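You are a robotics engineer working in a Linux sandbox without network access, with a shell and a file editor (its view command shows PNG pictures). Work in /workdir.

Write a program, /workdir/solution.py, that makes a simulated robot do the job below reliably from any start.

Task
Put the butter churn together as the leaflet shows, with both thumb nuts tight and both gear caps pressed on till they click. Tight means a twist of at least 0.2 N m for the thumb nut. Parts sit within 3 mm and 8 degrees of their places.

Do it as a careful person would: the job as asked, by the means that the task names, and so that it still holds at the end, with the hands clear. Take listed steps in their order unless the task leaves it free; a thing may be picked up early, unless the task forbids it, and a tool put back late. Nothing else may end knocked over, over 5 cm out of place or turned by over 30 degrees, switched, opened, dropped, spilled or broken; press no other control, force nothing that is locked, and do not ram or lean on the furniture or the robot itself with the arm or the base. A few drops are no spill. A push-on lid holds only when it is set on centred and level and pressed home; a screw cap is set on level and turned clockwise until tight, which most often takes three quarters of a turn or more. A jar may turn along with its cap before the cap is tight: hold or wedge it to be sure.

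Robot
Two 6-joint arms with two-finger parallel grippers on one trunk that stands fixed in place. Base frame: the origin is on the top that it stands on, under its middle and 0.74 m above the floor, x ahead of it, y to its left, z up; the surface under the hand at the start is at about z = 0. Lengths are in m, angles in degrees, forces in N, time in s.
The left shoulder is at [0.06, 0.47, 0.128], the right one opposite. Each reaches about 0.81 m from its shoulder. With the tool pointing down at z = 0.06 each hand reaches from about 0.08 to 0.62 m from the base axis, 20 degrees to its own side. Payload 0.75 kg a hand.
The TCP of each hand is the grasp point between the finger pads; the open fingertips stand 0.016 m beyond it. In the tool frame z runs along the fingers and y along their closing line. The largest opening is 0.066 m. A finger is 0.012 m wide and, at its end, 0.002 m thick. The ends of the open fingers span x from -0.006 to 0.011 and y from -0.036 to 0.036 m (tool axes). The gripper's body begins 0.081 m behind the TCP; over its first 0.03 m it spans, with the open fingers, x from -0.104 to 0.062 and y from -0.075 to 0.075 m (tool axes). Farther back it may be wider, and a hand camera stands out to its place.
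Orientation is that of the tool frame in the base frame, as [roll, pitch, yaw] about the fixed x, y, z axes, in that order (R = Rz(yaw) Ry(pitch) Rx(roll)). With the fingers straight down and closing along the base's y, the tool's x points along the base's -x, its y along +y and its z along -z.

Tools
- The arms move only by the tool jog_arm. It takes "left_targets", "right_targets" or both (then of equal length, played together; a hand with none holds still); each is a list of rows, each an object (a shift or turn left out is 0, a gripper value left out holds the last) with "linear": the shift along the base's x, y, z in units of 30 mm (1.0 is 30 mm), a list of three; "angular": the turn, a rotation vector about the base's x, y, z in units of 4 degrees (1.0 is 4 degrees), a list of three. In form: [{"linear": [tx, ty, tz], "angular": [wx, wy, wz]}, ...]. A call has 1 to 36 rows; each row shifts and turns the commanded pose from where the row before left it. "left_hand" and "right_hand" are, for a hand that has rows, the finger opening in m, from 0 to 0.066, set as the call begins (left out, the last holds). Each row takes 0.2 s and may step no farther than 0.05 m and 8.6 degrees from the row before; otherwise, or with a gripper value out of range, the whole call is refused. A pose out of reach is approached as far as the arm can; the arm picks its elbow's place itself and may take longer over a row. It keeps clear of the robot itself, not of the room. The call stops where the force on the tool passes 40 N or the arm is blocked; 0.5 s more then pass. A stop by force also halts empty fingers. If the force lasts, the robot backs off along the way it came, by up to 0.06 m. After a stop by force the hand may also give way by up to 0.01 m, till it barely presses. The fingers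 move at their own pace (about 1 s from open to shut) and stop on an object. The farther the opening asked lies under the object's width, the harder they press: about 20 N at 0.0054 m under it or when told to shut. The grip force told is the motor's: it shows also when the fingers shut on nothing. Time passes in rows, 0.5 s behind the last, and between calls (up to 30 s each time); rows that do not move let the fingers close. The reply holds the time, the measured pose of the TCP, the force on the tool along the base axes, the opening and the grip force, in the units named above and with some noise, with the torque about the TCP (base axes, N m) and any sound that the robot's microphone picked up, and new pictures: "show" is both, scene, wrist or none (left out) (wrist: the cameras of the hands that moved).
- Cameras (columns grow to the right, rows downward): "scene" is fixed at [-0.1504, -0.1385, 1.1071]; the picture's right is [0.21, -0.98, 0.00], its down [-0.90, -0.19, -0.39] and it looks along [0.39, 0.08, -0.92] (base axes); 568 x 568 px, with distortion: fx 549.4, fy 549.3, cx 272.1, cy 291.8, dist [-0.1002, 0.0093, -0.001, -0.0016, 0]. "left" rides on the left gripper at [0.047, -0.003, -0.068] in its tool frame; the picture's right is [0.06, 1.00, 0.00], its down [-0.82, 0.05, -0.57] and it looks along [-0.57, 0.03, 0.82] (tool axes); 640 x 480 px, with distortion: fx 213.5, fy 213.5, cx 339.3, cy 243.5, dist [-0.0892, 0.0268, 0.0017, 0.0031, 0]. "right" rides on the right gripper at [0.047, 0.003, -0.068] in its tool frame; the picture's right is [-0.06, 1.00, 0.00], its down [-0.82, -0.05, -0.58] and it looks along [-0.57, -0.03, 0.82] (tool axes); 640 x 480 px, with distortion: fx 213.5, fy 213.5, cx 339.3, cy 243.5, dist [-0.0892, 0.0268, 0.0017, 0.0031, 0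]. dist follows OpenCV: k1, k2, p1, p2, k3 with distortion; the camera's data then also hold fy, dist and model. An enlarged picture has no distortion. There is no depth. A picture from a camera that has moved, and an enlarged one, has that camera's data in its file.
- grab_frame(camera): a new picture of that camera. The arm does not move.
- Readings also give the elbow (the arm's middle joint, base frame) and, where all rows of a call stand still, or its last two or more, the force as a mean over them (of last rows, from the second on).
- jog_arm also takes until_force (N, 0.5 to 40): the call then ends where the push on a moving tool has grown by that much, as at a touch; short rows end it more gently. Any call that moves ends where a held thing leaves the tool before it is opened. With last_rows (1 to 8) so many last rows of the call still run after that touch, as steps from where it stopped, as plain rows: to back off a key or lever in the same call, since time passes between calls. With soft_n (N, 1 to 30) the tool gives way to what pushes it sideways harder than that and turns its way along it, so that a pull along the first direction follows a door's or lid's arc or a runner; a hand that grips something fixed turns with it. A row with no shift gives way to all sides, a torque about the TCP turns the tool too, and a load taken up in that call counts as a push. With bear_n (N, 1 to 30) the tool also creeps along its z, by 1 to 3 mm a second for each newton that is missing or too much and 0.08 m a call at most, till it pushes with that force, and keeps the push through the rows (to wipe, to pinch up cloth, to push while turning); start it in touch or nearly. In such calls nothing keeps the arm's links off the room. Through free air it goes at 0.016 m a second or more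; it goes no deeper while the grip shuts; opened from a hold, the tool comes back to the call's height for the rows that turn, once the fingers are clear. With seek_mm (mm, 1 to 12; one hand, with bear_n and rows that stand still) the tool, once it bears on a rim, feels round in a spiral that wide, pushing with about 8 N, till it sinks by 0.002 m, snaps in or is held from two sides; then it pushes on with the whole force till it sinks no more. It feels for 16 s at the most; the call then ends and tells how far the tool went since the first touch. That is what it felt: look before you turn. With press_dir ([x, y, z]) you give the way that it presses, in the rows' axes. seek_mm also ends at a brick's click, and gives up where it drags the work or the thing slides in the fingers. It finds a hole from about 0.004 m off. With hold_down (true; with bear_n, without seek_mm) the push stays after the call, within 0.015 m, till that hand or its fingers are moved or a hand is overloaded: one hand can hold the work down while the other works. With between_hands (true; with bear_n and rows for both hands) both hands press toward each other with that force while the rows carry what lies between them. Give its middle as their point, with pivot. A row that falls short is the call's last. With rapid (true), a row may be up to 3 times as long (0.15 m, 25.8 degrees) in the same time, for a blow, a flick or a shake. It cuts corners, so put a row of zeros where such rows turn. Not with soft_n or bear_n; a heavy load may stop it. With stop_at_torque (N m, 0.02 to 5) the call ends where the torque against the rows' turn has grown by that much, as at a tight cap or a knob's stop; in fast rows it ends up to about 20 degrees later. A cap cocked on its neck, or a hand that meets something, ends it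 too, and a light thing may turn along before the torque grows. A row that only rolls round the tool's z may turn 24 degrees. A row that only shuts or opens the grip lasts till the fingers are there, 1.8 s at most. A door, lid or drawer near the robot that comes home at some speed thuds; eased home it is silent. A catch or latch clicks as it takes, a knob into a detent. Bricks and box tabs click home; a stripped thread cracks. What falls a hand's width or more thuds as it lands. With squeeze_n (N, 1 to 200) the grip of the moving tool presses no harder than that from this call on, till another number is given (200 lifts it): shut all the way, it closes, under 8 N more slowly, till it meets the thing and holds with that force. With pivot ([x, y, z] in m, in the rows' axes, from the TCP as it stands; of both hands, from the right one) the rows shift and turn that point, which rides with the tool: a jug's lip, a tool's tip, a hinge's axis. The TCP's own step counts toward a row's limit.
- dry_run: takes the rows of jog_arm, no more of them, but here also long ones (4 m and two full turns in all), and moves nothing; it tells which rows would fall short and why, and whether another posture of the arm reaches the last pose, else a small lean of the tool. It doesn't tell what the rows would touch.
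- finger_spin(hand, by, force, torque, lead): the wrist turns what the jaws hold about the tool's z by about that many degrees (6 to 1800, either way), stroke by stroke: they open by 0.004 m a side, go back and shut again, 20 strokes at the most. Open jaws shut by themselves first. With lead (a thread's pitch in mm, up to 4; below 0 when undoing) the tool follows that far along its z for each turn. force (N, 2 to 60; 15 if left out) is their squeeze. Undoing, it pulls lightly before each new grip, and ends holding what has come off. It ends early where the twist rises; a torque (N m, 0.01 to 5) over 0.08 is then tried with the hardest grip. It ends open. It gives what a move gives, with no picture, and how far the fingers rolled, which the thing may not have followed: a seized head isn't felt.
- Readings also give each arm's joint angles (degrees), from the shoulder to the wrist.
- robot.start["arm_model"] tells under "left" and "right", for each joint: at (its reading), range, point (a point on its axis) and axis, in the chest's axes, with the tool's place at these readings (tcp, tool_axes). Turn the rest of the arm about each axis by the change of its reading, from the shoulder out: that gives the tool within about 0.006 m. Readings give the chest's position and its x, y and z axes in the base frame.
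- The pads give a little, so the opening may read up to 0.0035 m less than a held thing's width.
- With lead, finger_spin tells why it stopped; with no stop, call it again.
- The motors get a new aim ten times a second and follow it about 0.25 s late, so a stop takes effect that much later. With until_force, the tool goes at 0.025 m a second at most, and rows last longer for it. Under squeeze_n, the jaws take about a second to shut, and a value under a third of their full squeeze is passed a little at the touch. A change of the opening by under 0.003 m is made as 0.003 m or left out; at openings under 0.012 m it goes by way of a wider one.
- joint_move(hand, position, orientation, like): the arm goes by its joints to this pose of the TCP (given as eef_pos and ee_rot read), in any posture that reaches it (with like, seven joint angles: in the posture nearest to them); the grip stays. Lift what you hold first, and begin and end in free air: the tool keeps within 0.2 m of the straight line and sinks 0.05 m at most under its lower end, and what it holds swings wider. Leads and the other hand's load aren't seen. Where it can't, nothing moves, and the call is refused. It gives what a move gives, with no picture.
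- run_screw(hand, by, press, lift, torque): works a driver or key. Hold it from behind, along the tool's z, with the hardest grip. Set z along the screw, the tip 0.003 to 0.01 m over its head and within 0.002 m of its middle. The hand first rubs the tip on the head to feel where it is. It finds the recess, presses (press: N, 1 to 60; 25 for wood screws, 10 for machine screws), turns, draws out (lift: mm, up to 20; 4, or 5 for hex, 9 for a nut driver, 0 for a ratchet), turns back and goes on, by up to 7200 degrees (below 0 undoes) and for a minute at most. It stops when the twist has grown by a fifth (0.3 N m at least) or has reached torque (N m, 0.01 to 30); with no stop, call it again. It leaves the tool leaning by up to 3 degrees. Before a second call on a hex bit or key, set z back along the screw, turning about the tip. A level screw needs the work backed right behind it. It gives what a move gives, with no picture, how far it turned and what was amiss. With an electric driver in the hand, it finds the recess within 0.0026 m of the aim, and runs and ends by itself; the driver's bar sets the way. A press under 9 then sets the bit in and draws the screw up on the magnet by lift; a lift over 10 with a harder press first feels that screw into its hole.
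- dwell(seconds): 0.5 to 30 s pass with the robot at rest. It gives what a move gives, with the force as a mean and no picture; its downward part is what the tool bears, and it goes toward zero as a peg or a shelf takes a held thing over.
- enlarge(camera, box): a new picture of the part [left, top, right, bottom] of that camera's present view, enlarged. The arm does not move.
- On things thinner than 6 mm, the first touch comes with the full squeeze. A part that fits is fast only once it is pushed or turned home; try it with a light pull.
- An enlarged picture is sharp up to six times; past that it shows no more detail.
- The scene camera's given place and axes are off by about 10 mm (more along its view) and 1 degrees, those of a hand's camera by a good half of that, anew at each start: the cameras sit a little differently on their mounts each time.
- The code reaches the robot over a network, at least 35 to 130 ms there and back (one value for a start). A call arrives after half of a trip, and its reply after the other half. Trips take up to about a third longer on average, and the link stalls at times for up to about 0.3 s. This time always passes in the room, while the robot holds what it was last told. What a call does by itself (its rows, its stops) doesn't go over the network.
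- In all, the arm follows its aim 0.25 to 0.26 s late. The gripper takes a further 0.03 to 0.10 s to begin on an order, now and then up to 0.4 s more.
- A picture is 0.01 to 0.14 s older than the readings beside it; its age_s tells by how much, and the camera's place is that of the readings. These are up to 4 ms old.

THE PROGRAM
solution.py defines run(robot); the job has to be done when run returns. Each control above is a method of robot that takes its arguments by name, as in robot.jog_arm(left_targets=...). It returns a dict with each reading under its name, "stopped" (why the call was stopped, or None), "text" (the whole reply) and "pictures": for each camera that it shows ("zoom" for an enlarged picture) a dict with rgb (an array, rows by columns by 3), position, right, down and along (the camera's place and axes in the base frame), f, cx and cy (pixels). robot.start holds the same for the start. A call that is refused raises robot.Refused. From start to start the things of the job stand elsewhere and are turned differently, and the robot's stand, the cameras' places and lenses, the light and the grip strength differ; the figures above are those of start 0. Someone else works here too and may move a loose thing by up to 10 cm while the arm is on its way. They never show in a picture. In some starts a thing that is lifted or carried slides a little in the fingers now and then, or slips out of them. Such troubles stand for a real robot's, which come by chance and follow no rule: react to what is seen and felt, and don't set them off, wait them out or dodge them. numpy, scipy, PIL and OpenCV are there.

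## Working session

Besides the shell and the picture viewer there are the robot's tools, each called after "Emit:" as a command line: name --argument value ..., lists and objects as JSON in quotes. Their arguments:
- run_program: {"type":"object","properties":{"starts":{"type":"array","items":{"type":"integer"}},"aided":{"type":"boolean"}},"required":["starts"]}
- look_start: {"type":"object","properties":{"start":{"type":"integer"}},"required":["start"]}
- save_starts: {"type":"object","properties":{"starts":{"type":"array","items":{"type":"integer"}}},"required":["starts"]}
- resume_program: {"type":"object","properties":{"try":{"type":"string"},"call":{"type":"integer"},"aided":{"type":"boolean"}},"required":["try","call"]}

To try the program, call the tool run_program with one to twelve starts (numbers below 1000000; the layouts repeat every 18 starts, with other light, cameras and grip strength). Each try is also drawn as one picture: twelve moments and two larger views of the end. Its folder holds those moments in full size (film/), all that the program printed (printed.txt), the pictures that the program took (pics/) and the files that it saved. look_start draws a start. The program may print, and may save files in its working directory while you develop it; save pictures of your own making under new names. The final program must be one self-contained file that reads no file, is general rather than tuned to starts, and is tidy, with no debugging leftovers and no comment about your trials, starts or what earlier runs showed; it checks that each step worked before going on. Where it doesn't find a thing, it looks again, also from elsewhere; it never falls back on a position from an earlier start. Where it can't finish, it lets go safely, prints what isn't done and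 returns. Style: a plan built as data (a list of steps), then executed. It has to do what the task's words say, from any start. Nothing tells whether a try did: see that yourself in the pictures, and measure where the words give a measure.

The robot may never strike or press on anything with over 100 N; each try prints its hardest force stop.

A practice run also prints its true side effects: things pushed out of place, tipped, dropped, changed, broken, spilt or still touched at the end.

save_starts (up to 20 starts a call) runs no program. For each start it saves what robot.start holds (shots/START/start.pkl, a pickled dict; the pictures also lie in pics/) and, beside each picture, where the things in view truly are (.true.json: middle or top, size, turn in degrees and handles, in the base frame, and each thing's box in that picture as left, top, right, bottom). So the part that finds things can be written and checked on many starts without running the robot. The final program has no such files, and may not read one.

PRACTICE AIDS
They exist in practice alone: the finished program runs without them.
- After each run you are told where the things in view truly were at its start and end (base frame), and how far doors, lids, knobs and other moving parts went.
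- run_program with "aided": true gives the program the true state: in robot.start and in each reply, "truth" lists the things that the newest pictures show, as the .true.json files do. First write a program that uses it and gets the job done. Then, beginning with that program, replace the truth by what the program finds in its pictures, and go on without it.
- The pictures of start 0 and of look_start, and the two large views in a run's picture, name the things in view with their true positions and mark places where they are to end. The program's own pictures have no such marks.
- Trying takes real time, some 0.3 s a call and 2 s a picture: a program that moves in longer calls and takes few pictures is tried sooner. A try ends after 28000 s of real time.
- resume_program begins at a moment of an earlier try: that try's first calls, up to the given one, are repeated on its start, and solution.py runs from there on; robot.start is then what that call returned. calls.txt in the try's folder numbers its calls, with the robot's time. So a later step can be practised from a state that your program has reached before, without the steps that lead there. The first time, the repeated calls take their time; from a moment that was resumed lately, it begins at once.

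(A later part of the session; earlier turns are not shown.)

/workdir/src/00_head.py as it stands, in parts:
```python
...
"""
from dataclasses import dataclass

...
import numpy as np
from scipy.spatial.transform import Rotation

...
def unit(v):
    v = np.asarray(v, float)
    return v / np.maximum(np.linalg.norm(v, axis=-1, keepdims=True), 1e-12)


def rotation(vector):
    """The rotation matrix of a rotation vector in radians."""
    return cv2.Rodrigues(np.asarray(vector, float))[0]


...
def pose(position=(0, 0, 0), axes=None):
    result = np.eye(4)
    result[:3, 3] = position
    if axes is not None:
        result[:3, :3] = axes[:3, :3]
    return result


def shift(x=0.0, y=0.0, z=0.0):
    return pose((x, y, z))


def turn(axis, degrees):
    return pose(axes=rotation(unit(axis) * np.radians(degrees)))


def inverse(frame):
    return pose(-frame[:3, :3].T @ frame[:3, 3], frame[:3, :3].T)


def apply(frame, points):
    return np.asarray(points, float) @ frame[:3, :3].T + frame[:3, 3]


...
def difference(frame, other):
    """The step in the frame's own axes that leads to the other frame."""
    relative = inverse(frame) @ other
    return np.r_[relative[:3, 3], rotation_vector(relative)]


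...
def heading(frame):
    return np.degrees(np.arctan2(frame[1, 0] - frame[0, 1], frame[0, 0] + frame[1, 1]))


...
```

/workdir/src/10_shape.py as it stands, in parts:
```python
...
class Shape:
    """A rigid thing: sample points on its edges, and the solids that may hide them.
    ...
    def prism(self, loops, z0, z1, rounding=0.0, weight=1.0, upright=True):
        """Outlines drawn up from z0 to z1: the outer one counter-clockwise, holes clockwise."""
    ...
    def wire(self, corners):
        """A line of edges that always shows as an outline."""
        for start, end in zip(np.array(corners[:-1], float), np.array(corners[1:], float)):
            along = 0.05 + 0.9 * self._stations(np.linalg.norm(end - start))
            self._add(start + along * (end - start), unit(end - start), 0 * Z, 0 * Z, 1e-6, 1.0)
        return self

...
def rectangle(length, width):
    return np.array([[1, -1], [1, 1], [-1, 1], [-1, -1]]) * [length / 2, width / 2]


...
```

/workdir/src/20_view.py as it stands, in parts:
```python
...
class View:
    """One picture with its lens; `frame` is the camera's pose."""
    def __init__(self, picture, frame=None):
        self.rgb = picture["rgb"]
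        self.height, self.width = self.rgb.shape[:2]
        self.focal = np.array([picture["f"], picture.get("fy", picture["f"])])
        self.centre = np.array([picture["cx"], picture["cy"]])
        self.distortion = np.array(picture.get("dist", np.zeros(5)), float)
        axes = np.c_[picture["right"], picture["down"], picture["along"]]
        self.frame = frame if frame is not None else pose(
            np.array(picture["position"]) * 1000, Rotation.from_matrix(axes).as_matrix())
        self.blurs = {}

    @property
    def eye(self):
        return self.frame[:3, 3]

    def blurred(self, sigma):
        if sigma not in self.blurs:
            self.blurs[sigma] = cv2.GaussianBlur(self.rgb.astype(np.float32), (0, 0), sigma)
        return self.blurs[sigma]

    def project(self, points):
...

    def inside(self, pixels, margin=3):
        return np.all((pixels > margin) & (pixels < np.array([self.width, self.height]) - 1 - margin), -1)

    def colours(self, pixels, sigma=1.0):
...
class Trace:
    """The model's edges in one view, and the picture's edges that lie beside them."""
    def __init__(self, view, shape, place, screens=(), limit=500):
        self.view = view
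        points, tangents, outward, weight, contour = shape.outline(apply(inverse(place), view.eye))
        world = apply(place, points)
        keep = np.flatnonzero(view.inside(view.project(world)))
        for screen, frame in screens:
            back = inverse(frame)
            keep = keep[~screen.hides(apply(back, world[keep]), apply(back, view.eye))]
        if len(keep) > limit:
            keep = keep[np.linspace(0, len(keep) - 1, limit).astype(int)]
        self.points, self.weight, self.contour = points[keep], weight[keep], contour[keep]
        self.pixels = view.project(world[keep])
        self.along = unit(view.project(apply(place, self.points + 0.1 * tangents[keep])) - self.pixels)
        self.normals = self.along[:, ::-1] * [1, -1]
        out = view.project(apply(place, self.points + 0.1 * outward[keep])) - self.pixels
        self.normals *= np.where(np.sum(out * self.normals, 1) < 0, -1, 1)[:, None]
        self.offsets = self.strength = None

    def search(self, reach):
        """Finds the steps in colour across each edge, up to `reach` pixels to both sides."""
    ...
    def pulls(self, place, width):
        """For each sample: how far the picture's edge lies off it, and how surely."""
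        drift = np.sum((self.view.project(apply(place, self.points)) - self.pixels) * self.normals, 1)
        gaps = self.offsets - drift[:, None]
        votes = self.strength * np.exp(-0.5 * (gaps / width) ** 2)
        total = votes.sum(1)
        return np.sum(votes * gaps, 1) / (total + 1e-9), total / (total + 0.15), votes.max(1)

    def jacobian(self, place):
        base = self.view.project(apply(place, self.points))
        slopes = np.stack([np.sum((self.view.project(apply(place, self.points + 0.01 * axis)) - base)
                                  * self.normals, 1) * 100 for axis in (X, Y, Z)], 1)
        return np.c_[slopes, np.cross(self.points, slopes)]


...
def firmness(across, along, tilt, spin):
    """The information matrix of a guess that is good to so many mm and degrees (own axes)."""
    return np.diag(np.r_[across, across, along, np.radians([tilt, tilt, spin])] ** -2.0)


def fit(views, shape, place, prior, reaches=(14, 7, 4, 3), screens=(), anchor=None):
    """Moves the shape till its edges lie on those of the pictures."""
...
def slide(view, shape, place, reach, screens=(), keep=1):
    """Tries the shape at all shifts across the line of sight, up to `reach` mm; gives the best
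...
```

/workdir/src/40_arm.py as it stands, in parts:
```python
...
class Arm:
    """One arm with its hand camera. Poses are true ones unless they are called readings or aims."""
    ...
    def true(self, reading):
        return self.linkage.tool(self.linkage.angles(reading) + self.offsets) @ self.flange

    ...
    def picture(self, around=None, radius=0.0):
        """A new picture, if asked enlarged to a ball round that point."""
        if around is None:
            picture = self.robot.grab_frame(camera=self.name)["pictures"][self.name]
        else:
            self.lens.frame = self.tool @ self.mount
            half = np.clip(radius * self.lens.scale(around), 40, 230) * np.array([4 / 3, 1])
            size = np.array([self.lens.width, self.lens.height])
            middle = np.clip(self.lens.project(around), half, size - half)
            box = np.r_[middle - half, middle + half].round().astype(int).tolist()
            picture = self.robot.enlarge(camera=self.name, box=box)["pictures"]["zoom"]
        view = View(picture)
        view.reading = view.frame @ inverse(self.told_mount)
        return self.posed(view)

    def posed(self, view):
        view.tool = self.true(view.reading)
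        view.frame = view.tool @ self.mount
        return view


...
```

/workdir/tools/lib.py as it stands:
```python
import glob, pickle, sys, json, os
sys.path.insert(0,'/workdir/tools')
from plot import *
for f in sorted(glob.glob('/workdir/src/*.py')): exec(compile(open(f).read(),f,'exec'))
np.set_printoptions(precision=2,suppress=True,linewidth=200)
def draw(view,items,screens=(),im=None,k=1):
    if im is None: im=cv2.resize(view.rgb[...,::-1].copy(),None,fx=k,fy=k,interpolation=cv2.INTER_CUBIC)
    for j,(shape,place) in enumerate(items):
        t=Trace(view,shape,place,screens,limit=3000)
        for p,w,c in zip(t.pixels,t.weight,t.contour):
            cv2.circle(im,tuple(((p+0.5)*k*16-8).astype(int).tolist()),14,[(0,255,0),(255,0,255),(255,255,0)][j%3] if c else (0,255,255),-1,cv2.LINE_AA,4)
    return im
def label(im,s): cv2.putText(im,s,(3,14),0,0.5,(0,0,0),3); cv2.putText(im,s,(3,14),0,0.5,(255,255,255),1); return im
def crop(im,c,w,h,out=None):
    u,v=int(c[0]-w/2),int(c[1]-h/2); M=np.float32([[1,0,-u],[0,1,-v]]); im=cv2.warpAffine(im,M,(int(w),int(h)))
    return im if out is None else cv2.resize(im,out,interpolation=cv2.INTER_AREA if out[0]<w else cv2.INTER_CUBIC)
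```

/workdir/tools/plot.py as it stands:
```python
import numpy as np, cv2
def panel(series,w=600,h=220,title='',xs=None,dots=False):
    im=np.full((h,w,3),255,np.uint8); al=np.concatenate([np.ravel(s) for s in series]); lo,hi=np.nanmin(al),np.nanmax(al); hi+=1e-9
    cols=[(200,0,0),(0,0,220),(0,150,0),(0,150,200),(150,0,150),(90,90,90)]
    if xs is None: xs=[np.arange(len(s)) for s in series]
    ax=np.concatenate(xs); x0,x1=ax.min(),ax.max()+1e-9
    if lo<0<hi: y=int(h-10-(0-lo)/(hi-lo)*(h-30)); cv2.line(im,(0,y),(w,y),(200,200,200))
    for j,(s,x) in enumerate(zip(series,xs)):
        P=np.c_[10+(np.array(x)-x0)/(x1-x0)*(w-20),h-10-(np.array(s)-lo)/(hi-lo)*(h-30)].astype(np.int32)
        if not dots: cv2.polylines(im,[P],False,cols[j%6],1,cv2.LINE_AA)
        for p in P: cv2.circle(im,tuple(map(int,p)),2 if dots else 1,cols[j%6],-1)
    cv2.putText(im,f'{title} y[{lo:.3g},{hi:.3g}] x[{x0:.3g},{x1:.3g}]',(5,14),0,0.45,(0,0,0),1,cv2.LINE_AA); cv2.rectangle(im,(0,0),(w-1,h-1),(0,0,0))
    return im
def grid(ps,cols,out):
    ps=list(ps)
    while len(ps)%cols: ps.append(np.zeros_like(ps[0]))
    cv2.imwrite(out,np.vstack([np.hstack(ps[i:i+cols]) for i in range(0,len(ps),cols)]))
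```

View /tmp/p.png

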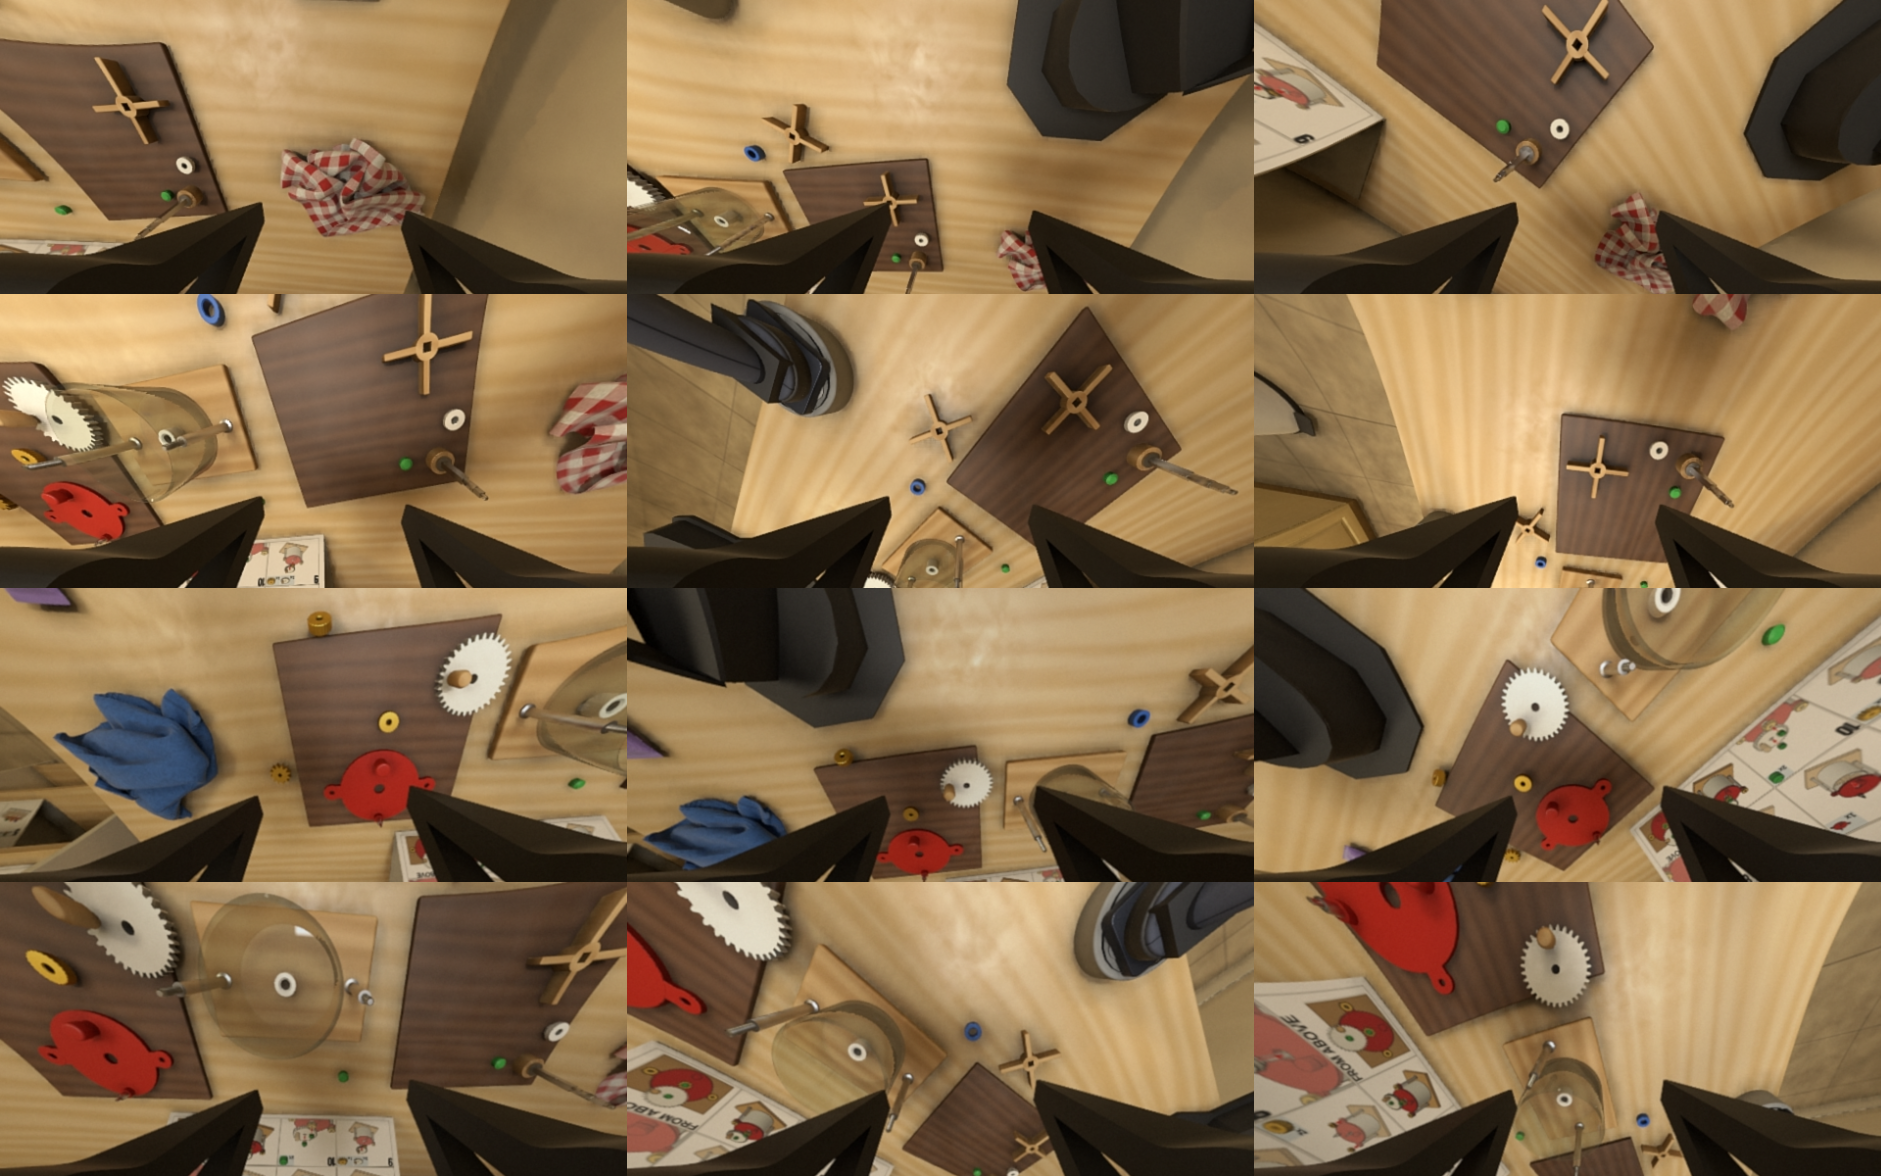

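```bash
cd /workdir && sed -i 's/^from scipy.spatial.transform import Rotation/from scipy.spatial import ConvexHull\nfrom scipy.spatial.transform import Rotation/; s/^from dataclasses import dataclass/from dataclasses import dataclass, field\nfrom functools import lru_cache\nfrom itertools import product/' src/00_head.py && cat >> src/10_shape.py <<'E'


class Hull:
    """The convex solid round some points."""

    def __init__(self, corners):
        self.corners = np.array(list(corners), float)
        self.planes = np.unique(ConvexHull(self.corners).equations.round(6), axis=0)

    def depths(self, points):
        return points @ self.planes[:, :3].T + self.planes[:, 3]

    def distance(self, points):
        return self.depths(points).max(1)

    def hides(self, points, eye):
        here, there = self.depths(points) - 0.4, self.depths(eye) - 0.4
        crossing = here / (here - there + 1e-12)
        enters = np.where(here > 0, np.where(there > 0, 2, crossing), 0).max(1)
        leaves = np.where(there > 0, np.where(here > 0, -1, crossing), 1).min(1)
        return enters < leaves
E
cat > src/30_parts.py <<'E'


# ---------------------------------------------------------------- the gripper and the things

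FINGER_EDGE = [(15.19, 14.67, -14), (9.15, 1.49, 16), (9.15, -0.08, 16), (-0.85, -0.08, 16), (-11.43, 2.89, -14)]
FINGER = [*product((-0.85, 9.15), (-0.08, 1.49), [16]), *product((-11.43, 15.19), (2.89, 14.67), [-14]),
          *product((-22, 21), (5.5, 26), [-40]), *product((-28, 30), (6, 29), [-52, -78])]
GRIPPER_BODY = [Hull([*product((-24, 24), (-77, 77), [-76]), *product((-35, 35), (-77, 77), [-100, -114])]),
                Hull(product((24, 64), (-13, 13), (-100, -68))),
                Hull(product((-118, -35), (-24, 24), (-148, -99))),
                Hull(product((-38, 38), (-38, 38), (-225, -112)))]
FINGERTIP = np.array([4.15, 0, 16])


def finger_points(points, opening):
    return [(np.array(points) + Y * opening / 2) * [1, side, 1] for side in (1, -1)]


@lru_cache(maxsize=None)
def fingers(opening):
    return [Hull(points) for points in finger_points(FINGER, opening)]


def finger_edges(opening):
    left, right = finger_points(FINGER_EDGE, opening)
    return Shape(1.0).wire(left).wire(right)


BOARD_HEIGHT = 12.0
BOARD_SIZES = {"dasher board": (260, 240), "lid board": (260, 280)}
BOARDS = {name: Shape(5).prism([rectangle(*size)], 0, BOARD_HEIGHT, 2) for name, size in BOARD_SIZES.items()}
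E
cat > src/50_calibrate.py <<'E'


# ---------------------------------------------------------------- calibration

class Map:
    """A grid over the table's top."""

    def __init__(self, low, high, pitch):
        self.low, self.pitch = np.array(low, float), pitch
        self.points = np.stack(np.meshgrid(*(np.arange(a, b, pitch) for a, b in zip(low, high)), indexing="ij"), -1)

    def sample(self, view, image, height):
        """The image laid out on the grid at that height, and where the view really shows it."""
        points = np.dstack([self.points, np.full(self.points.shape[:2], height)])
        pixels = view.project(points).astype(np.float32)
        ahead = unit(points - view.eye) @ view.frame[:3, 2] > 0.5
        free = cv2.remap(view.free, pixels, None, cv2.INTER_NEAREST) > 0
        return cv2.remap(image, pixels, None, cv2.INTER_LINEAR), ahead & free

    def stencil(self, shape, reach):
        """A function of x and y, sampled at this grid's pitch."""
        steps = np.arange(-(reach // self.pitch), reach // self.pitch + 1) * self.pitch
        return shape(np.stack(np.meshgrid(steps, steps, indexing="ij"), -1)).astype(np.float32)


def locate_camera(arm):
    """Finds how the camera sits on the hand from its view of the fingers."""
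    view = arm.picture(apply(arm.tool, (5, 0, 0)), 48)
    view.frame = arm.told_mount
    edges = finger_edges(arm.opening)
    guesses = [np.eye(4)] + [place for _, place in slide(view, edges, np.eye(4), 12, keep=2)]
    best = max((fit([view], edges, guess, firmness(8, 8, 3, 3), (24, 14, 9, 6, 4, 3, 2)) for guess in guesses),
               key=lambda found: found.score)
    arm.mount = inverse(best.place) @ arm.told_mount
    return best


def board_mask(view):
    """Where the picture is as dark and as warm as the boards or the red lid."""
    image = view.blurred(1.0)
    light = image.mean(2)
    table = np.percentile(light[view.free > 0], 75)
    mask = (light < 0.6 * table) & (image[..., 0] > 1.12 * image[..., 1]) & (image[..., 0] > 1.2 * image[..., 2])
    mask = cv2.morphologyEx(mask.astype(np.uint8), cv2.MORPH_OPEN, np.ones((5, 5)))
    return cv2.morphologyEx(mask, cv2.MORPH_CLOSE, np.ones((9, 9))).astype(np.float32)


def guess_boards(views):
    """The two boards' rough places: the dasher board is the one farther left."""
    table = Map((20, -760), (600, 600), 8)
    votes, looks = np.zeros((2, *table.points.shape[:2]), np.float32)
    for view in views:
        mask, seen = table.sample(view, board_mask(view), BOARD_HEIGHT)
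        votes += seen * (2 * mask - 1)
        looks += seen
    scores = {}
    for spin in range(-130, -49, 5):
        def square(points):
            reach = np.abs(points @ turn(Z, spin)[:2, :2]).max(-1)
            return (reach < 120) - 1.0 * ((reach > 140) & (reach < 165))
        scores[spin] = cv2.filter2D(votes / (looks + 0.5), -1, table.stencil(square, 240), borderType=cv2.BORDER_CONSTANT)
    spins, scores = list(scores), np.array(list(scores.values()))
    places = []
    for _ in BOARDS:
        spin, *cell = np.unravel_index(scores.argmax(), scores.shape)
        middle = table.points[tuple(cell)]
        places.append(shift(*middle) @ turn(Z, spins[spin]))
        scores[:, np.linalg.norm(table.points - middle, axis=2) < 250] = -np.inf
    return dict(zip(BOARDS, sorted(places, key=lambda place: -place[1, 3])))


def calibrate(arms, views):
    """Finds the offsets of both arms' joints together with the boards' places, so that the
    boards' edges fit in all views. Gives those places and how well they fit."""
    guesses = guess_boards(views)
    spread = np.r_[[1.5, 0.7, 0.7, 3, 1.5, 3, 0.3, 0.3, 0.3, 0.15, 0.15, 0.15] * 2, [40, 40, 8] * 2]

    def arrange(values):
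        for arm, own in zip(arms, values[:24].reshape(2, 12)):
            arm.offsets, arm.flange = own[:6], pose(own[6:9], rotation(np.radians(own[9:])))
        boards = [guess @ shift(x, y) @ turn(Z, spin) for guess, (x, y, spin) in zip(guesses.values(), values[24:].reshape(2, 3))]
        return boards, [view.arm.true(view.reading) @ view.arm.mount for view in views]

    masks = [view.showing(np.dstack([200 * board_mask(view)] * 3)) for view in views]
    values = np.zeros(len(spread))
    for reach in (40, 40, 28, 20, 14, 10, 7, 5, 4, 3, 3, 2.5, 2.5):
        nudged = [arrange(values + step) for step in 1e-3 * np.eye(len(values))]
        boards, cameras = arrange(values)
        matrix, pull, scores = np.diag(spread ** -2.0), -values / spread ** 2, []
        for (i, view), (j, shape) in product(enumerate(masks if reach > 7 else views), enumerate(BOARDS.values())):
            view.frame = cameras[i]
            trace = Trace(view, shape, boards[j], limit=200)
            if len(trace.points) < 10:
                continue
            width = 0.4 * reach
            gaps, trust, best = trace.search(reach).pulls(boards[j], width)
            slopes = trace.jacobian(boards[j]) @ np.array(
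                [difference(boards[j], cameras[i] @ inverse(c[i]) @ b[j]) * 1e3 for b, c in nudged]).T
            weighted = slopes.T * trace.weight * trace.contour * trust / (9 * width ** 2)
            matrix, pull = matrix + weighted @ slopes, pull + weighted @ gaps
            scores.extend(best[trace.contour])
        values += np.linalg.solve(matrix, pull)
    boards, _ = arrange(values)
    for view in views:
        view.arm.posed(view)
    return dict(zip(BOARDS, boards)), float(np.mean(scores))
E
python3 - <<'E'
import re
p='/workdir/src/20_view.py'; s=open(p).read()
s=s.replace('''        self.blurs = {}

    @property''','''        self.free = np.ones((self.height, self.width), np.uint8)
        self.blurs = {}

    def showing(self, image):
        """The same view with another image."""
        other = copy(self)
        other.rgb, other.blurs = image, {}
        return other

    def cover(self, hulls, frame):
        """Marks what those solids hide."""
        for hull in hulls:
            corners = apply(frame, hull.corners)
            points = (corners[:, None] + np.linspace(0, 1, 12)[:, None, None, None] * (corners - corners[:, None])).reshape(-1, 3)
            pixels = self.project(points[unit(points - self.eye) @ self.frame[:3, 2] > 0.35])
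            outline = cv2.convexHull(np.clip(pixels, -3000, 3000).astype(np.int32))
            cv2.fillConvexPoly(self.free, outline, 0)
            cv2.polylines(self.free, [outline], True, 0, 5)

    @property''')
s=s.replace('''        keep = np.flatnonzero(view.inside(view.project(world)))
''','''        keep = np.flatnonzero(view.shows(world))
''')
s=s.replace('''    def inside(self, pixels, margin=3):
        return np.all((pixels > margin) & (pixels < np.array([self.width, self.height]) - 1 - margin), -1)
''','''    def shows(self, points):
        pixels = self.project(points).round()
        inside = np.all((pixels > 3) & (pixels < np.array([self.width, self.height]) - 4), -1)
        inside &= unit(points - self.eye) @ self.frame[:3, 2] > 0.4
        columns, rows = (pixels * inside[:, None]).astype(int).T
        return inside & (self.free[rows, columns] > 0)
''')
open(p,'w').write(s)
p='/workdir/src/00_head.py'; s=open(p).read()
s=s.replace('from dataclasses','from copy import copy\nfrom dataclasses'); open(p,'w').write(s)
p='/workdir/src/40_arm.py'; s=open(p).read()
s=s.replace('''        view.reading = view.frame @ inverse(self.told_mount)
        return self.posed(view)
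''','''        view.arm, view.reading = self, view.frame @ inverse(self.told_mount)
        return self.posed(view)
''')
open(p,'w').write(s)
E
cat > tools/replay.py <<'E'
exec(open('/workdir/tools/lib.py').read())
import time
class R: pass
def load(path):
    D=pickle.load(open(path,'rb')); r=R(); r.start=D['start']; A={n:Arm(r,n) for n in ('left','right')}
    def mk(d):
        a=A[d['hand']]; v=View(d['pic']); v.arm=a; v.reading=v.frame@inverse(a.told_mount); return a.posed(v)
    return D,A,mk
def calibrated(path,verbose=False):
    D,A,mk=load(path)
    for n,a in A.items():
        ms=[]
        for d in [d for d in D['out'] if d['tag']=='finger' and d['hand']==n]:
            a.picture=lambda *x,d=d: mk(d); f=locate_camera(a); ms.append(a.mount)
            if verbose: print('  ',n,'finger score %.2f'%f.score,difference(a.told_mount,a.mount)*[1,1,1,57.3,57.3,57.3])
        del a.picture
    V={}
    for tag in ('raw','zoom'):
        V[tag]=[mk(d) for d in D['out'] if d['tag']==tag]
        for v in V[tag]: v.cover(fingers(66),v.tool)
    t=time.time(); boards,score=calibrate(list(A.values()),V['raw'])
    for v in V['zoom']: v.arm.posed(v)
    if verbose:
        print('  score %.2f t %.1f'%(score,time.time()-t))
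        for n,a in A.items(): print('  ',n,'off',a.offsets,'flange',difference(np.eye(4),a.flange)*[1,1,1,57.3,57.3,57.3])
        for n,b in boards.items():
            t=[x for x in D['start']['truth'] if x['name']==n]
            if t: print('  ',n,b[:2,3]-np.array(t[0]['centre'][:2])*1e3,'%.1f'%(heading(b)-t[0]['yaw']))
    return D,A,V,boards
E
cat > /tmp/t.py <<'E'
exec(open('/workdir/tools/replay.py').read())
for p in sorted(glob.glob('runs/009*/survey.pkl')):
    print(p); D,A,V,boards=calibrated(p,True)
ims=[]
for v in V['raw']:
    im=draw(v,[(BOARDS[n],b) for n,b in boards.items()]); im[v.free==0,0]+=50; ims.append(im[:330])
grid(ims,3,'/tmp/p.png')
E
python3 /tmp/t.py
```

```text
runs/009_start0/survey.pkl
   left finger score 0.95 [-7.63 -2.81  4.24 -0.1   0.05  0.21]
   left finger score 0.95 [-7.8  -2.75  4.27 -0.05  0.15  0.16]
   right finger score 0.95 [-2.03  1.9   5.38  0.08 -0.05  0.55]
   right finger score 0.98 [-1.95  1.92  5.43  0.12 -0.1   0.53]
  score 0.88 t 2.1
   left off [ 0.26 -0.29 -0.11 -1.12 -1.06 -1.68] flange [-0.26  0.01 -0.01  0.15 -0.18 -0.  ]
   right off [-0.15  0.23 -0.52 -0.31 -0.32  2.25] flange [-0.15  0.22 -0.03 -0.21 -0.14  0.01]
   dasher board [ 5.24 -1.1 ] -0.2
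   lid board [ 3.34 -2.38] -0.2
runs/009_start1/survey.pkl
   left finger score 0.92 [-6.6   1.24  3.65  0.01  0.03 -0.13]
   left finger score 0.98 [-6.56  1.02  3.66 -0.14  0.   -0.15]
   right finger score 0.93 [-1.29 -4.71 -3.52  0.04  0.19  0.39]
   right finger score 0.95 [-1.19 -4.69 -3.56  0.07  0.13  0.37]
  score 0.85 t 2.0
   left off [-0.95 -0.05 -0.03  1.81 -1.19 -1.19] flange [-0.3   0.06 -0.02  0.08 -0.07 -0.  ]
   right off [ 0.3   0.25 -0.46 -2.21  1.43 -0.32] flange [-0.25  0.29 -0.07 -0.33 -0.11 -0.  ]
   dasher board [ 2.63 -0.98] -0.6
   lid board [-2.27 -3.04] -0.1
runs/009_start10/survey.pkl
   left finger score 0.91 [-6.11 -4.56 -3.3  -0.34 -0.44 -0.15]
   left finger score 0.98 [-6.01 -4.59 -3.27 -0.32 -0.49 -0.14]
   right finger score 0.96 [ 0.01  0.11  1.28 -0.6   0.13  0.46]
   right finger score 0.96 [-0.02  0.11  1.29 -0.6   0.15  0.45]
  score 0.71 t 1.9
   left off [-0.23  0.15 -0.29  0.    0.22  0.87] flange [-0.21  0.04 -0.02  0.15 -0.04  0.  ]
   right off [ 1.08  0.24 -0.36 -2.42 -2.51  4.36] flange [-0.   -0.    0.01 -0.15 -0.02  0.01]
   dasher board [-1.9  -0.28] -0.1
   lid board [11.04  0.52] 1.2
runs/009_start12/survey.pkl
   left finger score 0.98 [ 5.1  -1.31 -0.16 -0.4   0.67 -0.01]
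   left finger score 0.96 [ 5.02 -1.38 -0.14 -0.44  0.71 -0.04]
   right finger score 0.94 [-0.64 -0.05  3.23 -0.91  0.1  -0.09]
   right finger score 0.96 [-0.69 -0.08  3.29 -0.9   0.12 -0.13]
  score 0.89 t 2.0
   left off [ 1.04 -0.2  -0.14 -2.59 -0.73  0.08] flange [-0.02  0.11 -0.01  0.16  0.04  0.  ]
   right off [ 0.94  0.51 -0.88 -2.3  -0.88 -3.34] flange [-0.07  0.32 -0.03 -0.32 -0.03 -0.01]
   dasher board [ 2.7  -1.02] -0.3
   lid board [ 5.35 -2.2 ] 0.6
runs/009_start14/survey.pkl
   left finger score 0.96 [-0.35 -1.1  -6.21  0.61  0.53 -0.21]
   left finger score 0.97 [-0.48 -1.27 -6.13  0.51  0.61 -0.2 ]
   right finger score 0.98 [ 2.52 -4.2   2.07 -0.86 -0.51  0.06]
   right finger score 0.96 [ 2.53 -4.27  2.06 -0.92 -0.5   0.09]
  score 0.84 t 2.0
   left off [-1.1   0.24 -0.68  2.97 -0.15  0.39] flange [ 0.01 -0.09 -0.03  0.2   0.17  0.  ]
   right off [-0.14 -0.28  0.19  0.87 -1.18  1.75] flange [-0.03  0.22 -0.01 -0.21  0.01  0.  ]
   lid board [3.04 0.6 ] -0.2
runs/009_start2/survey.pkl
   left finger score 0.90 [-0.15 -1.35 -4.74  0.47  0.49  0.27]
   left finger score 0.98 [-0.18 -1.37 -4.65  0.48  0.51  0.28]
   right finger score 0.91 [ 2.57 -0.64 -3.46 -0.34 -0.03  0.25]
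   right finger score 0.97 [ 2.57 -0.67 -3.48 -0.36 -0.03  0.26]
  score 0.87 t 1.8
   left off [ 0.82  0.2  -0.22 -0.    2.32  5.35] flange [-0.22  0.14 -0.02  0.03 -0.14  0.01]
   right off [ 0.97  0.1  -0.17 -1.07 -1.45 -0.41] flange [-0.18  0.18 -0.01 -0.29 -0.19 -0.  ]
   dasher board [-2.45  2.16] 0.7
   lid board [5.01 2.77] 0.8
runs/009_start3/survey.pkl
   left finger score 0.53 [ 7.25  1.56 -0.72  0.61  0.74 -1.02]
   left finger score 0.95 [ 9.48 -1.78  9.09  0.06  0.79  0.25]
   right finger score 0.97 [-6.67 -1.8  -5.95 -0.04 -0.19 -0.4 ]
   right finger score 0.99 [-6.67 -1.85 -5.9  -0.05 -0.19 -0.4 ]
  score 0.79 t 1.9
   left off [ 0.14 -0.2  -0.1  -1.34  0.15  0.69] flange [ 0.07  0.03 -0.01  0.25  0.04  0.  ]
   right off [ 0.15  0.11 -0.18 -1.48  1.9   2.87] flange [-0.08  0.26 -0.03 -0.25  0.04  0.01]
   dasher board [-1.22 -1.72] -0.2
   lid board [-5.97 -3.32] -0.0
runs/009_start4/survey.pkl
   left finger score 0.96 [ 0.04 -2.99 -2.32  0.22  0.07 -0.05]
   left finger score 0.97 [-0.07 -3.05 -2.35  0.17  0.13 -0.05]
   right finger score 0.98 [ 0.33 -1.69  1.24 -0.25 -0.39  0.46]
   right finger score 0.96 [ 0.42 -1.76  1.21 -0.3  -0.44  0.46]
  score 0.88 t 1.9
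   left off [ 0.34 -0.13 -0.28 -0.39 -2.13  1.63] flange [-0.08 -0.04  0.    0.21  0.02  0.  ]
   right off [ 0.44 -0.03 -0.2  -1.   -3.51  1.55] flange [ 0.    0.19  0.01 -0.17  0.    0.  ]
   dasher board [10.43  0.72] 0.6
   lid board [12.41 -0.2 ] 0.2
runs/009_start7/survey.pkl
   left finger score 0.94 [-1.41 -1.5   0.06  0.3   0.02  0.17]
   left finger score 0.95 [-1.58 -1.58  0.11  0.27  0.11  0.18]
   right finger score 0.96 [-6.07  2.36  6.61 -0.22 -0.57  0.09]
   right finger score 0.93 [-5.9   2.45  6.59 -0.16 -0.68  0.11]
  score 0.63 t 1.9
   left off [ 0.55  0.07 -0.54 -2.47 -0.04 -1.47] flange [-0.18 -0.05 -0.03  0.17 -0.05 -0.  ]
   right off [ 1.37  0.01 -0.23 -2.58 -1.58 -0.06] flange [ 0.08 -0.02  0.01 -0.21  0.07 -0.  ]
   dasher board [-0.23 -1.99] -0.1
   lid board [13.37  0.17] 1.0
```

View /tmp/p.png

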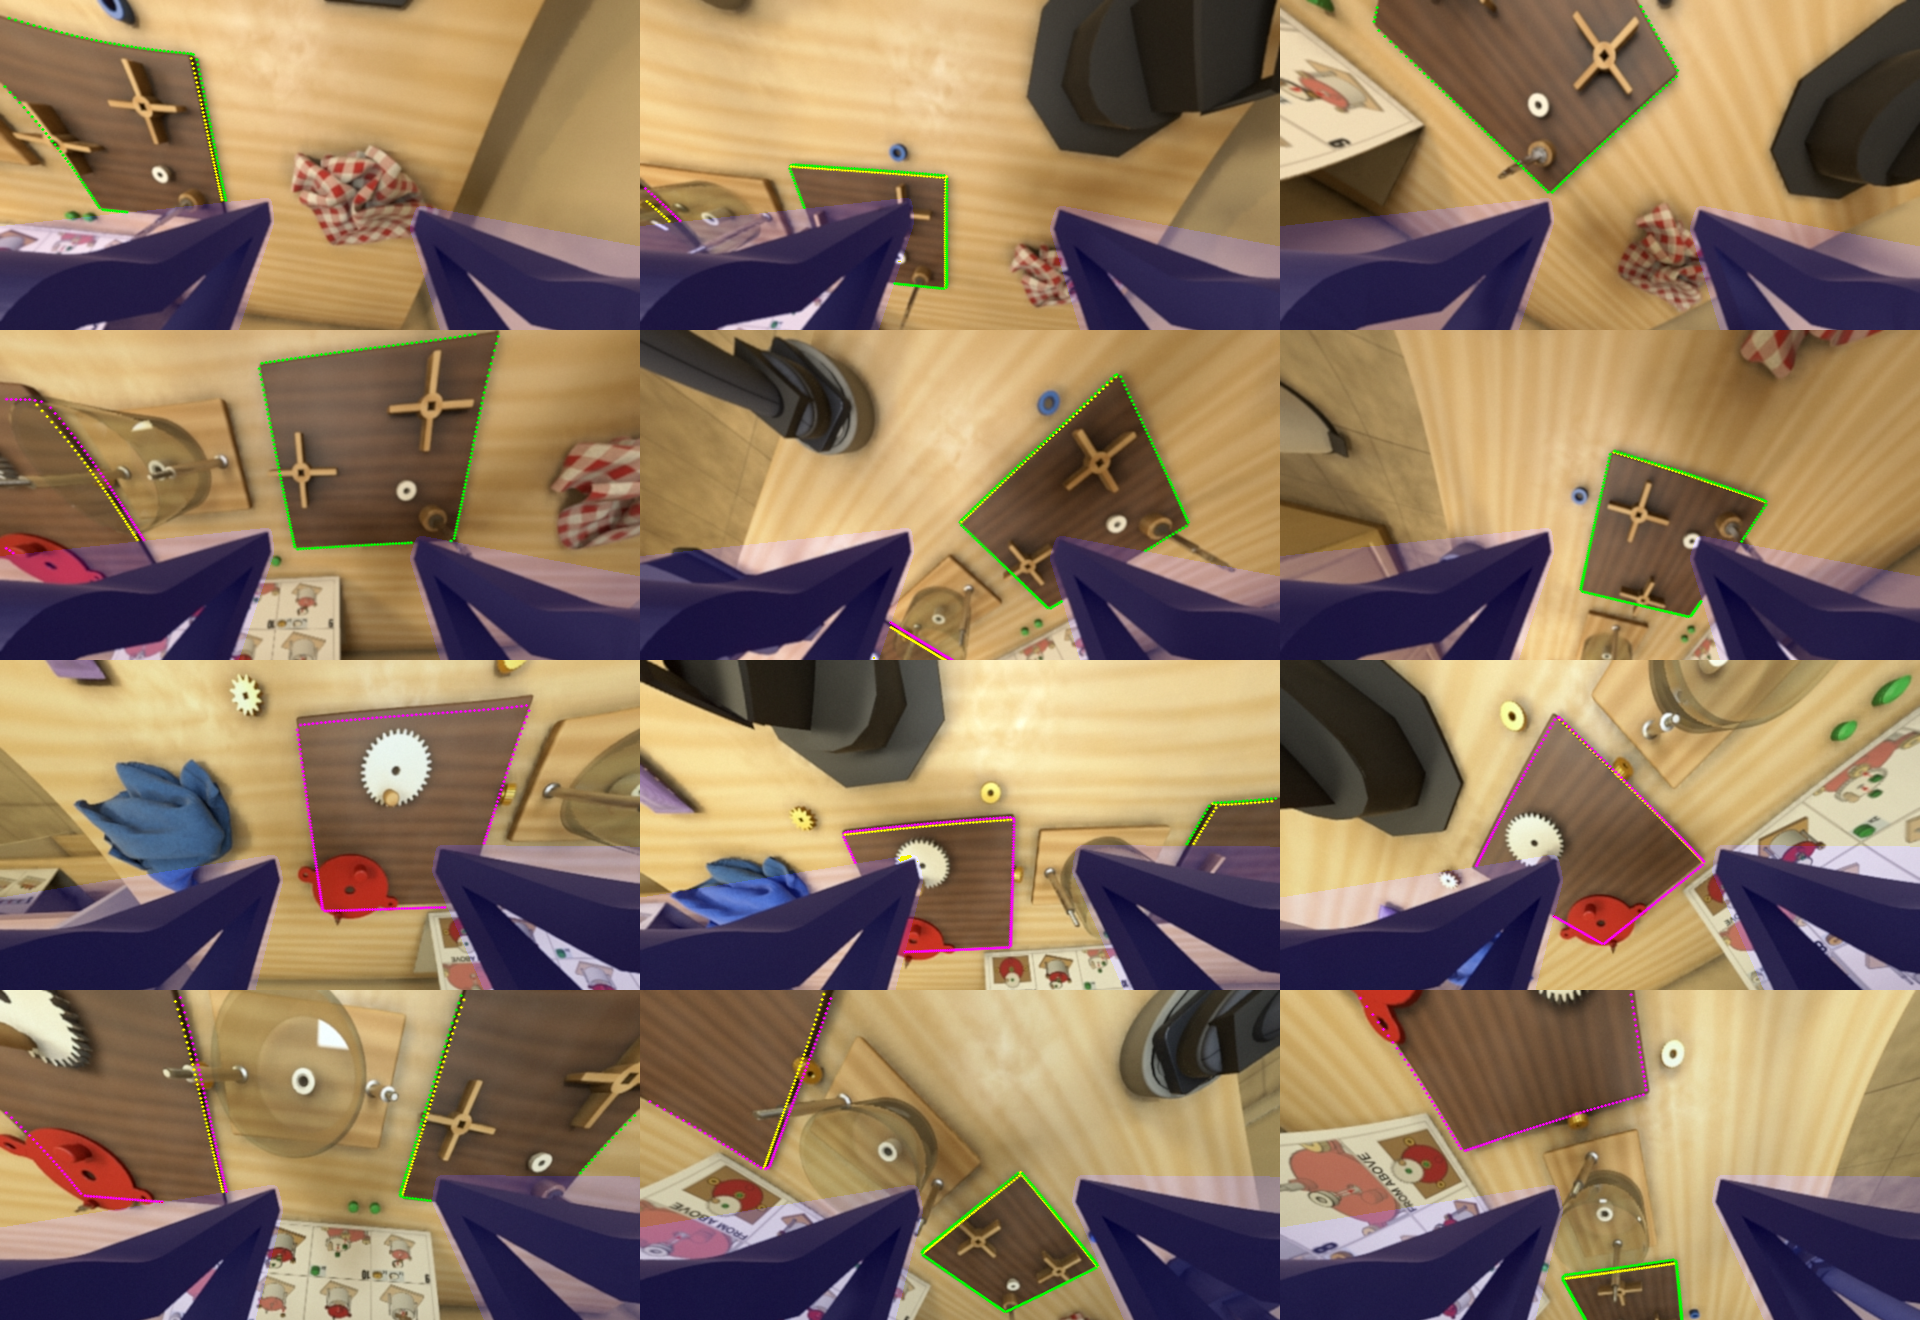

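```bash
cd /workdir && python3 - <<'E'
import json,glob,collections
S=collections.defaultdict(list)
for s in range(18):
    T={}
    for f in glob.glob(f'shots/{s}/pics/*.true.json'):
        for t in json.load(open(f))['things']: T[t['name']]=t
    for n,t in T.items():
        if 'size' in t: S[n,tuple(t['size'])].append(s)
for k,v in sorted(S.items()): print(k,v)
E
cat > /tmp/t.py <<'E'
exec(open('/workdir/tools/replay.py').read())
for s in (7,10,4,0):
    D,A,V,boards=calibrated(f'runs/009_start{s}/survey.pkl'); print('start',s)
    for v in V['raw']:
        o=''
        for n,b in boards.items():
            f0=fit([v],BOARDS[n],b,firmness(.001,.001,.001,.001),(3,)); f=fit([v],BOARDS[n],b,firmness(10,10,2,2),(14,10,7,4,3))
            if f.count>60: o+=f' {n[:3]} n{f.count:.0f} {f0.score:.2f}>{f.score:.2f} {difference(b,f.place)*[1,1,1,57.3,57.3,57.3]}'
        if s in(7,0): print(v.arm.name[0],o)
E
python3 /tmp/t.py
```

```text
('churn leaflet', (0.42, 0.193, 0.265)) [0, 1, 2, 3, 4, 5, 6, 7, 8, 9, 10, 11, 12, 13, 14, 15, 16, 17]
('churn lid', (0.183, 0.126, 0.038)) [0, 1, 2, 3, 4, 5, 6, 7, 8, 9, 10, 11, 12, 13, 14, 15, 16, 17]
('churn paddle', (0.092, 0.092, 0.022)) [0, 1, 2, 3, 4, 5, 6, 7, 8, 9, 10, 11, 12, 13, 14, 15, 16, 17]
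('churn stand', (0.2, 0.14, 0.144)) [0, 1, 2, 3, 4, 5, 6, 7, 8, 9, 10, 11, 12, 13, 14, 15, 16, 17]
('crank wheel', (0.084, 0.084, 0.046)) [0, 1, 2, 3, 4, 5, 6, 7, 8, 9, 10, 11, 12, 13, 14, 15, 16, 17]
('dasher board', (0.26, 0.24, 0.036)) [0, 1, 2, 3, 4, 5, 6, 7, 8, 9, 10, 11, 12, 13, 15, 16, 17]
('dasher shaft', (0.021, 0.021, 0.13)) [0, 1, 2, 3, 4, 5, 6, 7, 8, 9, 10, 11, 12, 13, 14, 15, 16, 17]
('gear cap', (0.017, 0.017, 0.014)) [0, 1, 2, 3, 4, 5, 6, 7, 8, 9, 10, 11, 12, 13, 14, 15, 16, 17]
('lid board', (0.26, 0.28, 0.012)) [0, 1, 2, 3, 4, 5, 6, 7, 8, 9, 10, 11, 12, 13, 14, 15, 16, 17]
('paddle spacer', (0.024, 0.023, 0.014)) [0, 1, 2, 3, 4, 5, 6, 7, 8, 9, 10, 11, 12, 13, 14, 15, 16, 17]
('shaft bushing', (0.025, 0.025, 0.016)) [0, 1, 2, 3, 4, 5, 6, 7, 8, 9, 10, 11, 12, 13, 14, 15, 16, 17]
('small gear', (0.034, 0.034, 0.012)) [0, 1, 2, 3, 4, 5, 6, 7, 8, 9, 10, 11, 12, 13, 14, 15, 16, 17]
('thumb nut', (0.027, 0.026, 0.014)) [0, 1, 2, 3, 4, 5, 6, 7, 8, 9, 10, 11, 12, 13, 14, 15, 16, 17]
start 7
l  das n116 0.70>0.81 [ 1.28 -0.21 -0.31 -0.08  0.42 -0.12]
l  das n107 0.85>0.86 [-0.2   0.41 -0.55  0.04 -0.3  -0.3 ]
l  das n120 0.84>0.91 [ 0.51 -0.14 -0.02 -0.22  0.19 -0.17]
l  das n183 0.87>0.92 [ 0.24 -0.04 -0.67 -0.09  0.5  -0.12]
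l  das n153 0.86>0.87 [ 0.29 -0.16 -0.38  0.02  0.46 -0.12] lid n111 0.30>0.54 [  8.21 -15.43  -0.55   1.06  -1.9    0.4 ]
l  das n157 0.84>0.86 [-0.65 -0.21  0.65 -0.18  0.08 -0.2 ] lid n200 0.33>0.65 [  6.42 -15.92  -2.63   1.28  -0.55  -0.71]
r  lid n187 0.37>0.70 [-1.63 -7.6   3.43 -0.26 -3.14  0.36]
r  lid n152 0.53>0.73 [-0.98 -4.45  0.56  0.67 -1.22 -0.07]
r  lid n166 0.21>0.57 [ 0.73 -4.59  4.83  0.53 -3.94  0.9 ]
r  lid n64 0.27>0.66 [-4.52  9.41 15.34  0.76 -2.2   0.04]
r  das n169 0.64>0.89 [-2.9   0.91 -1.28  0.93 -0.28  0.99] lid n60 0.74>0.86 [ 1.02  0.02  0.28  0.3  -0.51 -0.18]
r  das n187 0.73>0.92 [-3.2   0.36 -2.07  0.57 -0.36  1.05] lid n106 0.39>0.70 [-0.06 -3.48  2.1   0.15 -0.46  0.28]
start 10
start 4
start 0
l  das n117 0.79>0.81 [-0.57 -0.13 -0.15  0.31 -0.37 -0.12]
l  das n152 0.84>0.88 [ 0.54 -0.46 -0.22  0.47  0.16 -0.03]
l  das n161 0.87>0.92 [ 0.58 -0.21 -0.44  0.37  0.14  0.05]
l  das n102 0.88>0.89 [ 0.22 -0.61  0.64  0.47 -0.24 -0.04]
l  das n84 0.86>0.88 [-0.18 -0.37  0.44  0.31  0.39  0.14] lid n100 0.83>0.81 [-0.58  0.19  0.53  0.18  0.26 -0.52]
l  das n147 0.86>0.88 [-0.44 -0.02 -0.24  0.14 -0.12 -0.06] lid n200 0.84>0.87 [ 0.64 -0.48  0.26  0.53  0.16 -0.  ]
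r  lid n80 0.84>0.90 [ 0.15 -2.58  1.   -0.03 -0.45 -0.07]
r  lid n166 0.80>0.82 [ 1.2  -0.03 -0.16  0.5   1.37  0.15]
r  lid n162 0.91>0.94 [-0.17 -0.11 -0.03 -0.16  0.25  0.01]
r  lid n120 0.87>0.90 [-0.25 -0.65  1.08 -0.2   0.19 -0.06]
r  das n103 0.89>0.90 [-0.83  1.03 -0.52 -0.17 -0.12 -0.13] lid n110 0.82>0.85 [-0.51  0.24  0.61 -0.16  0.03 -0.02]
r  das n187 0.87>0.89 [-1.76  0.39 -0.27 -0.23  0.09 -0.04] lid n170 0.87>0.89 [ 0.09  0.59 -0.22 -0.3  -0.19 -0.05]
```

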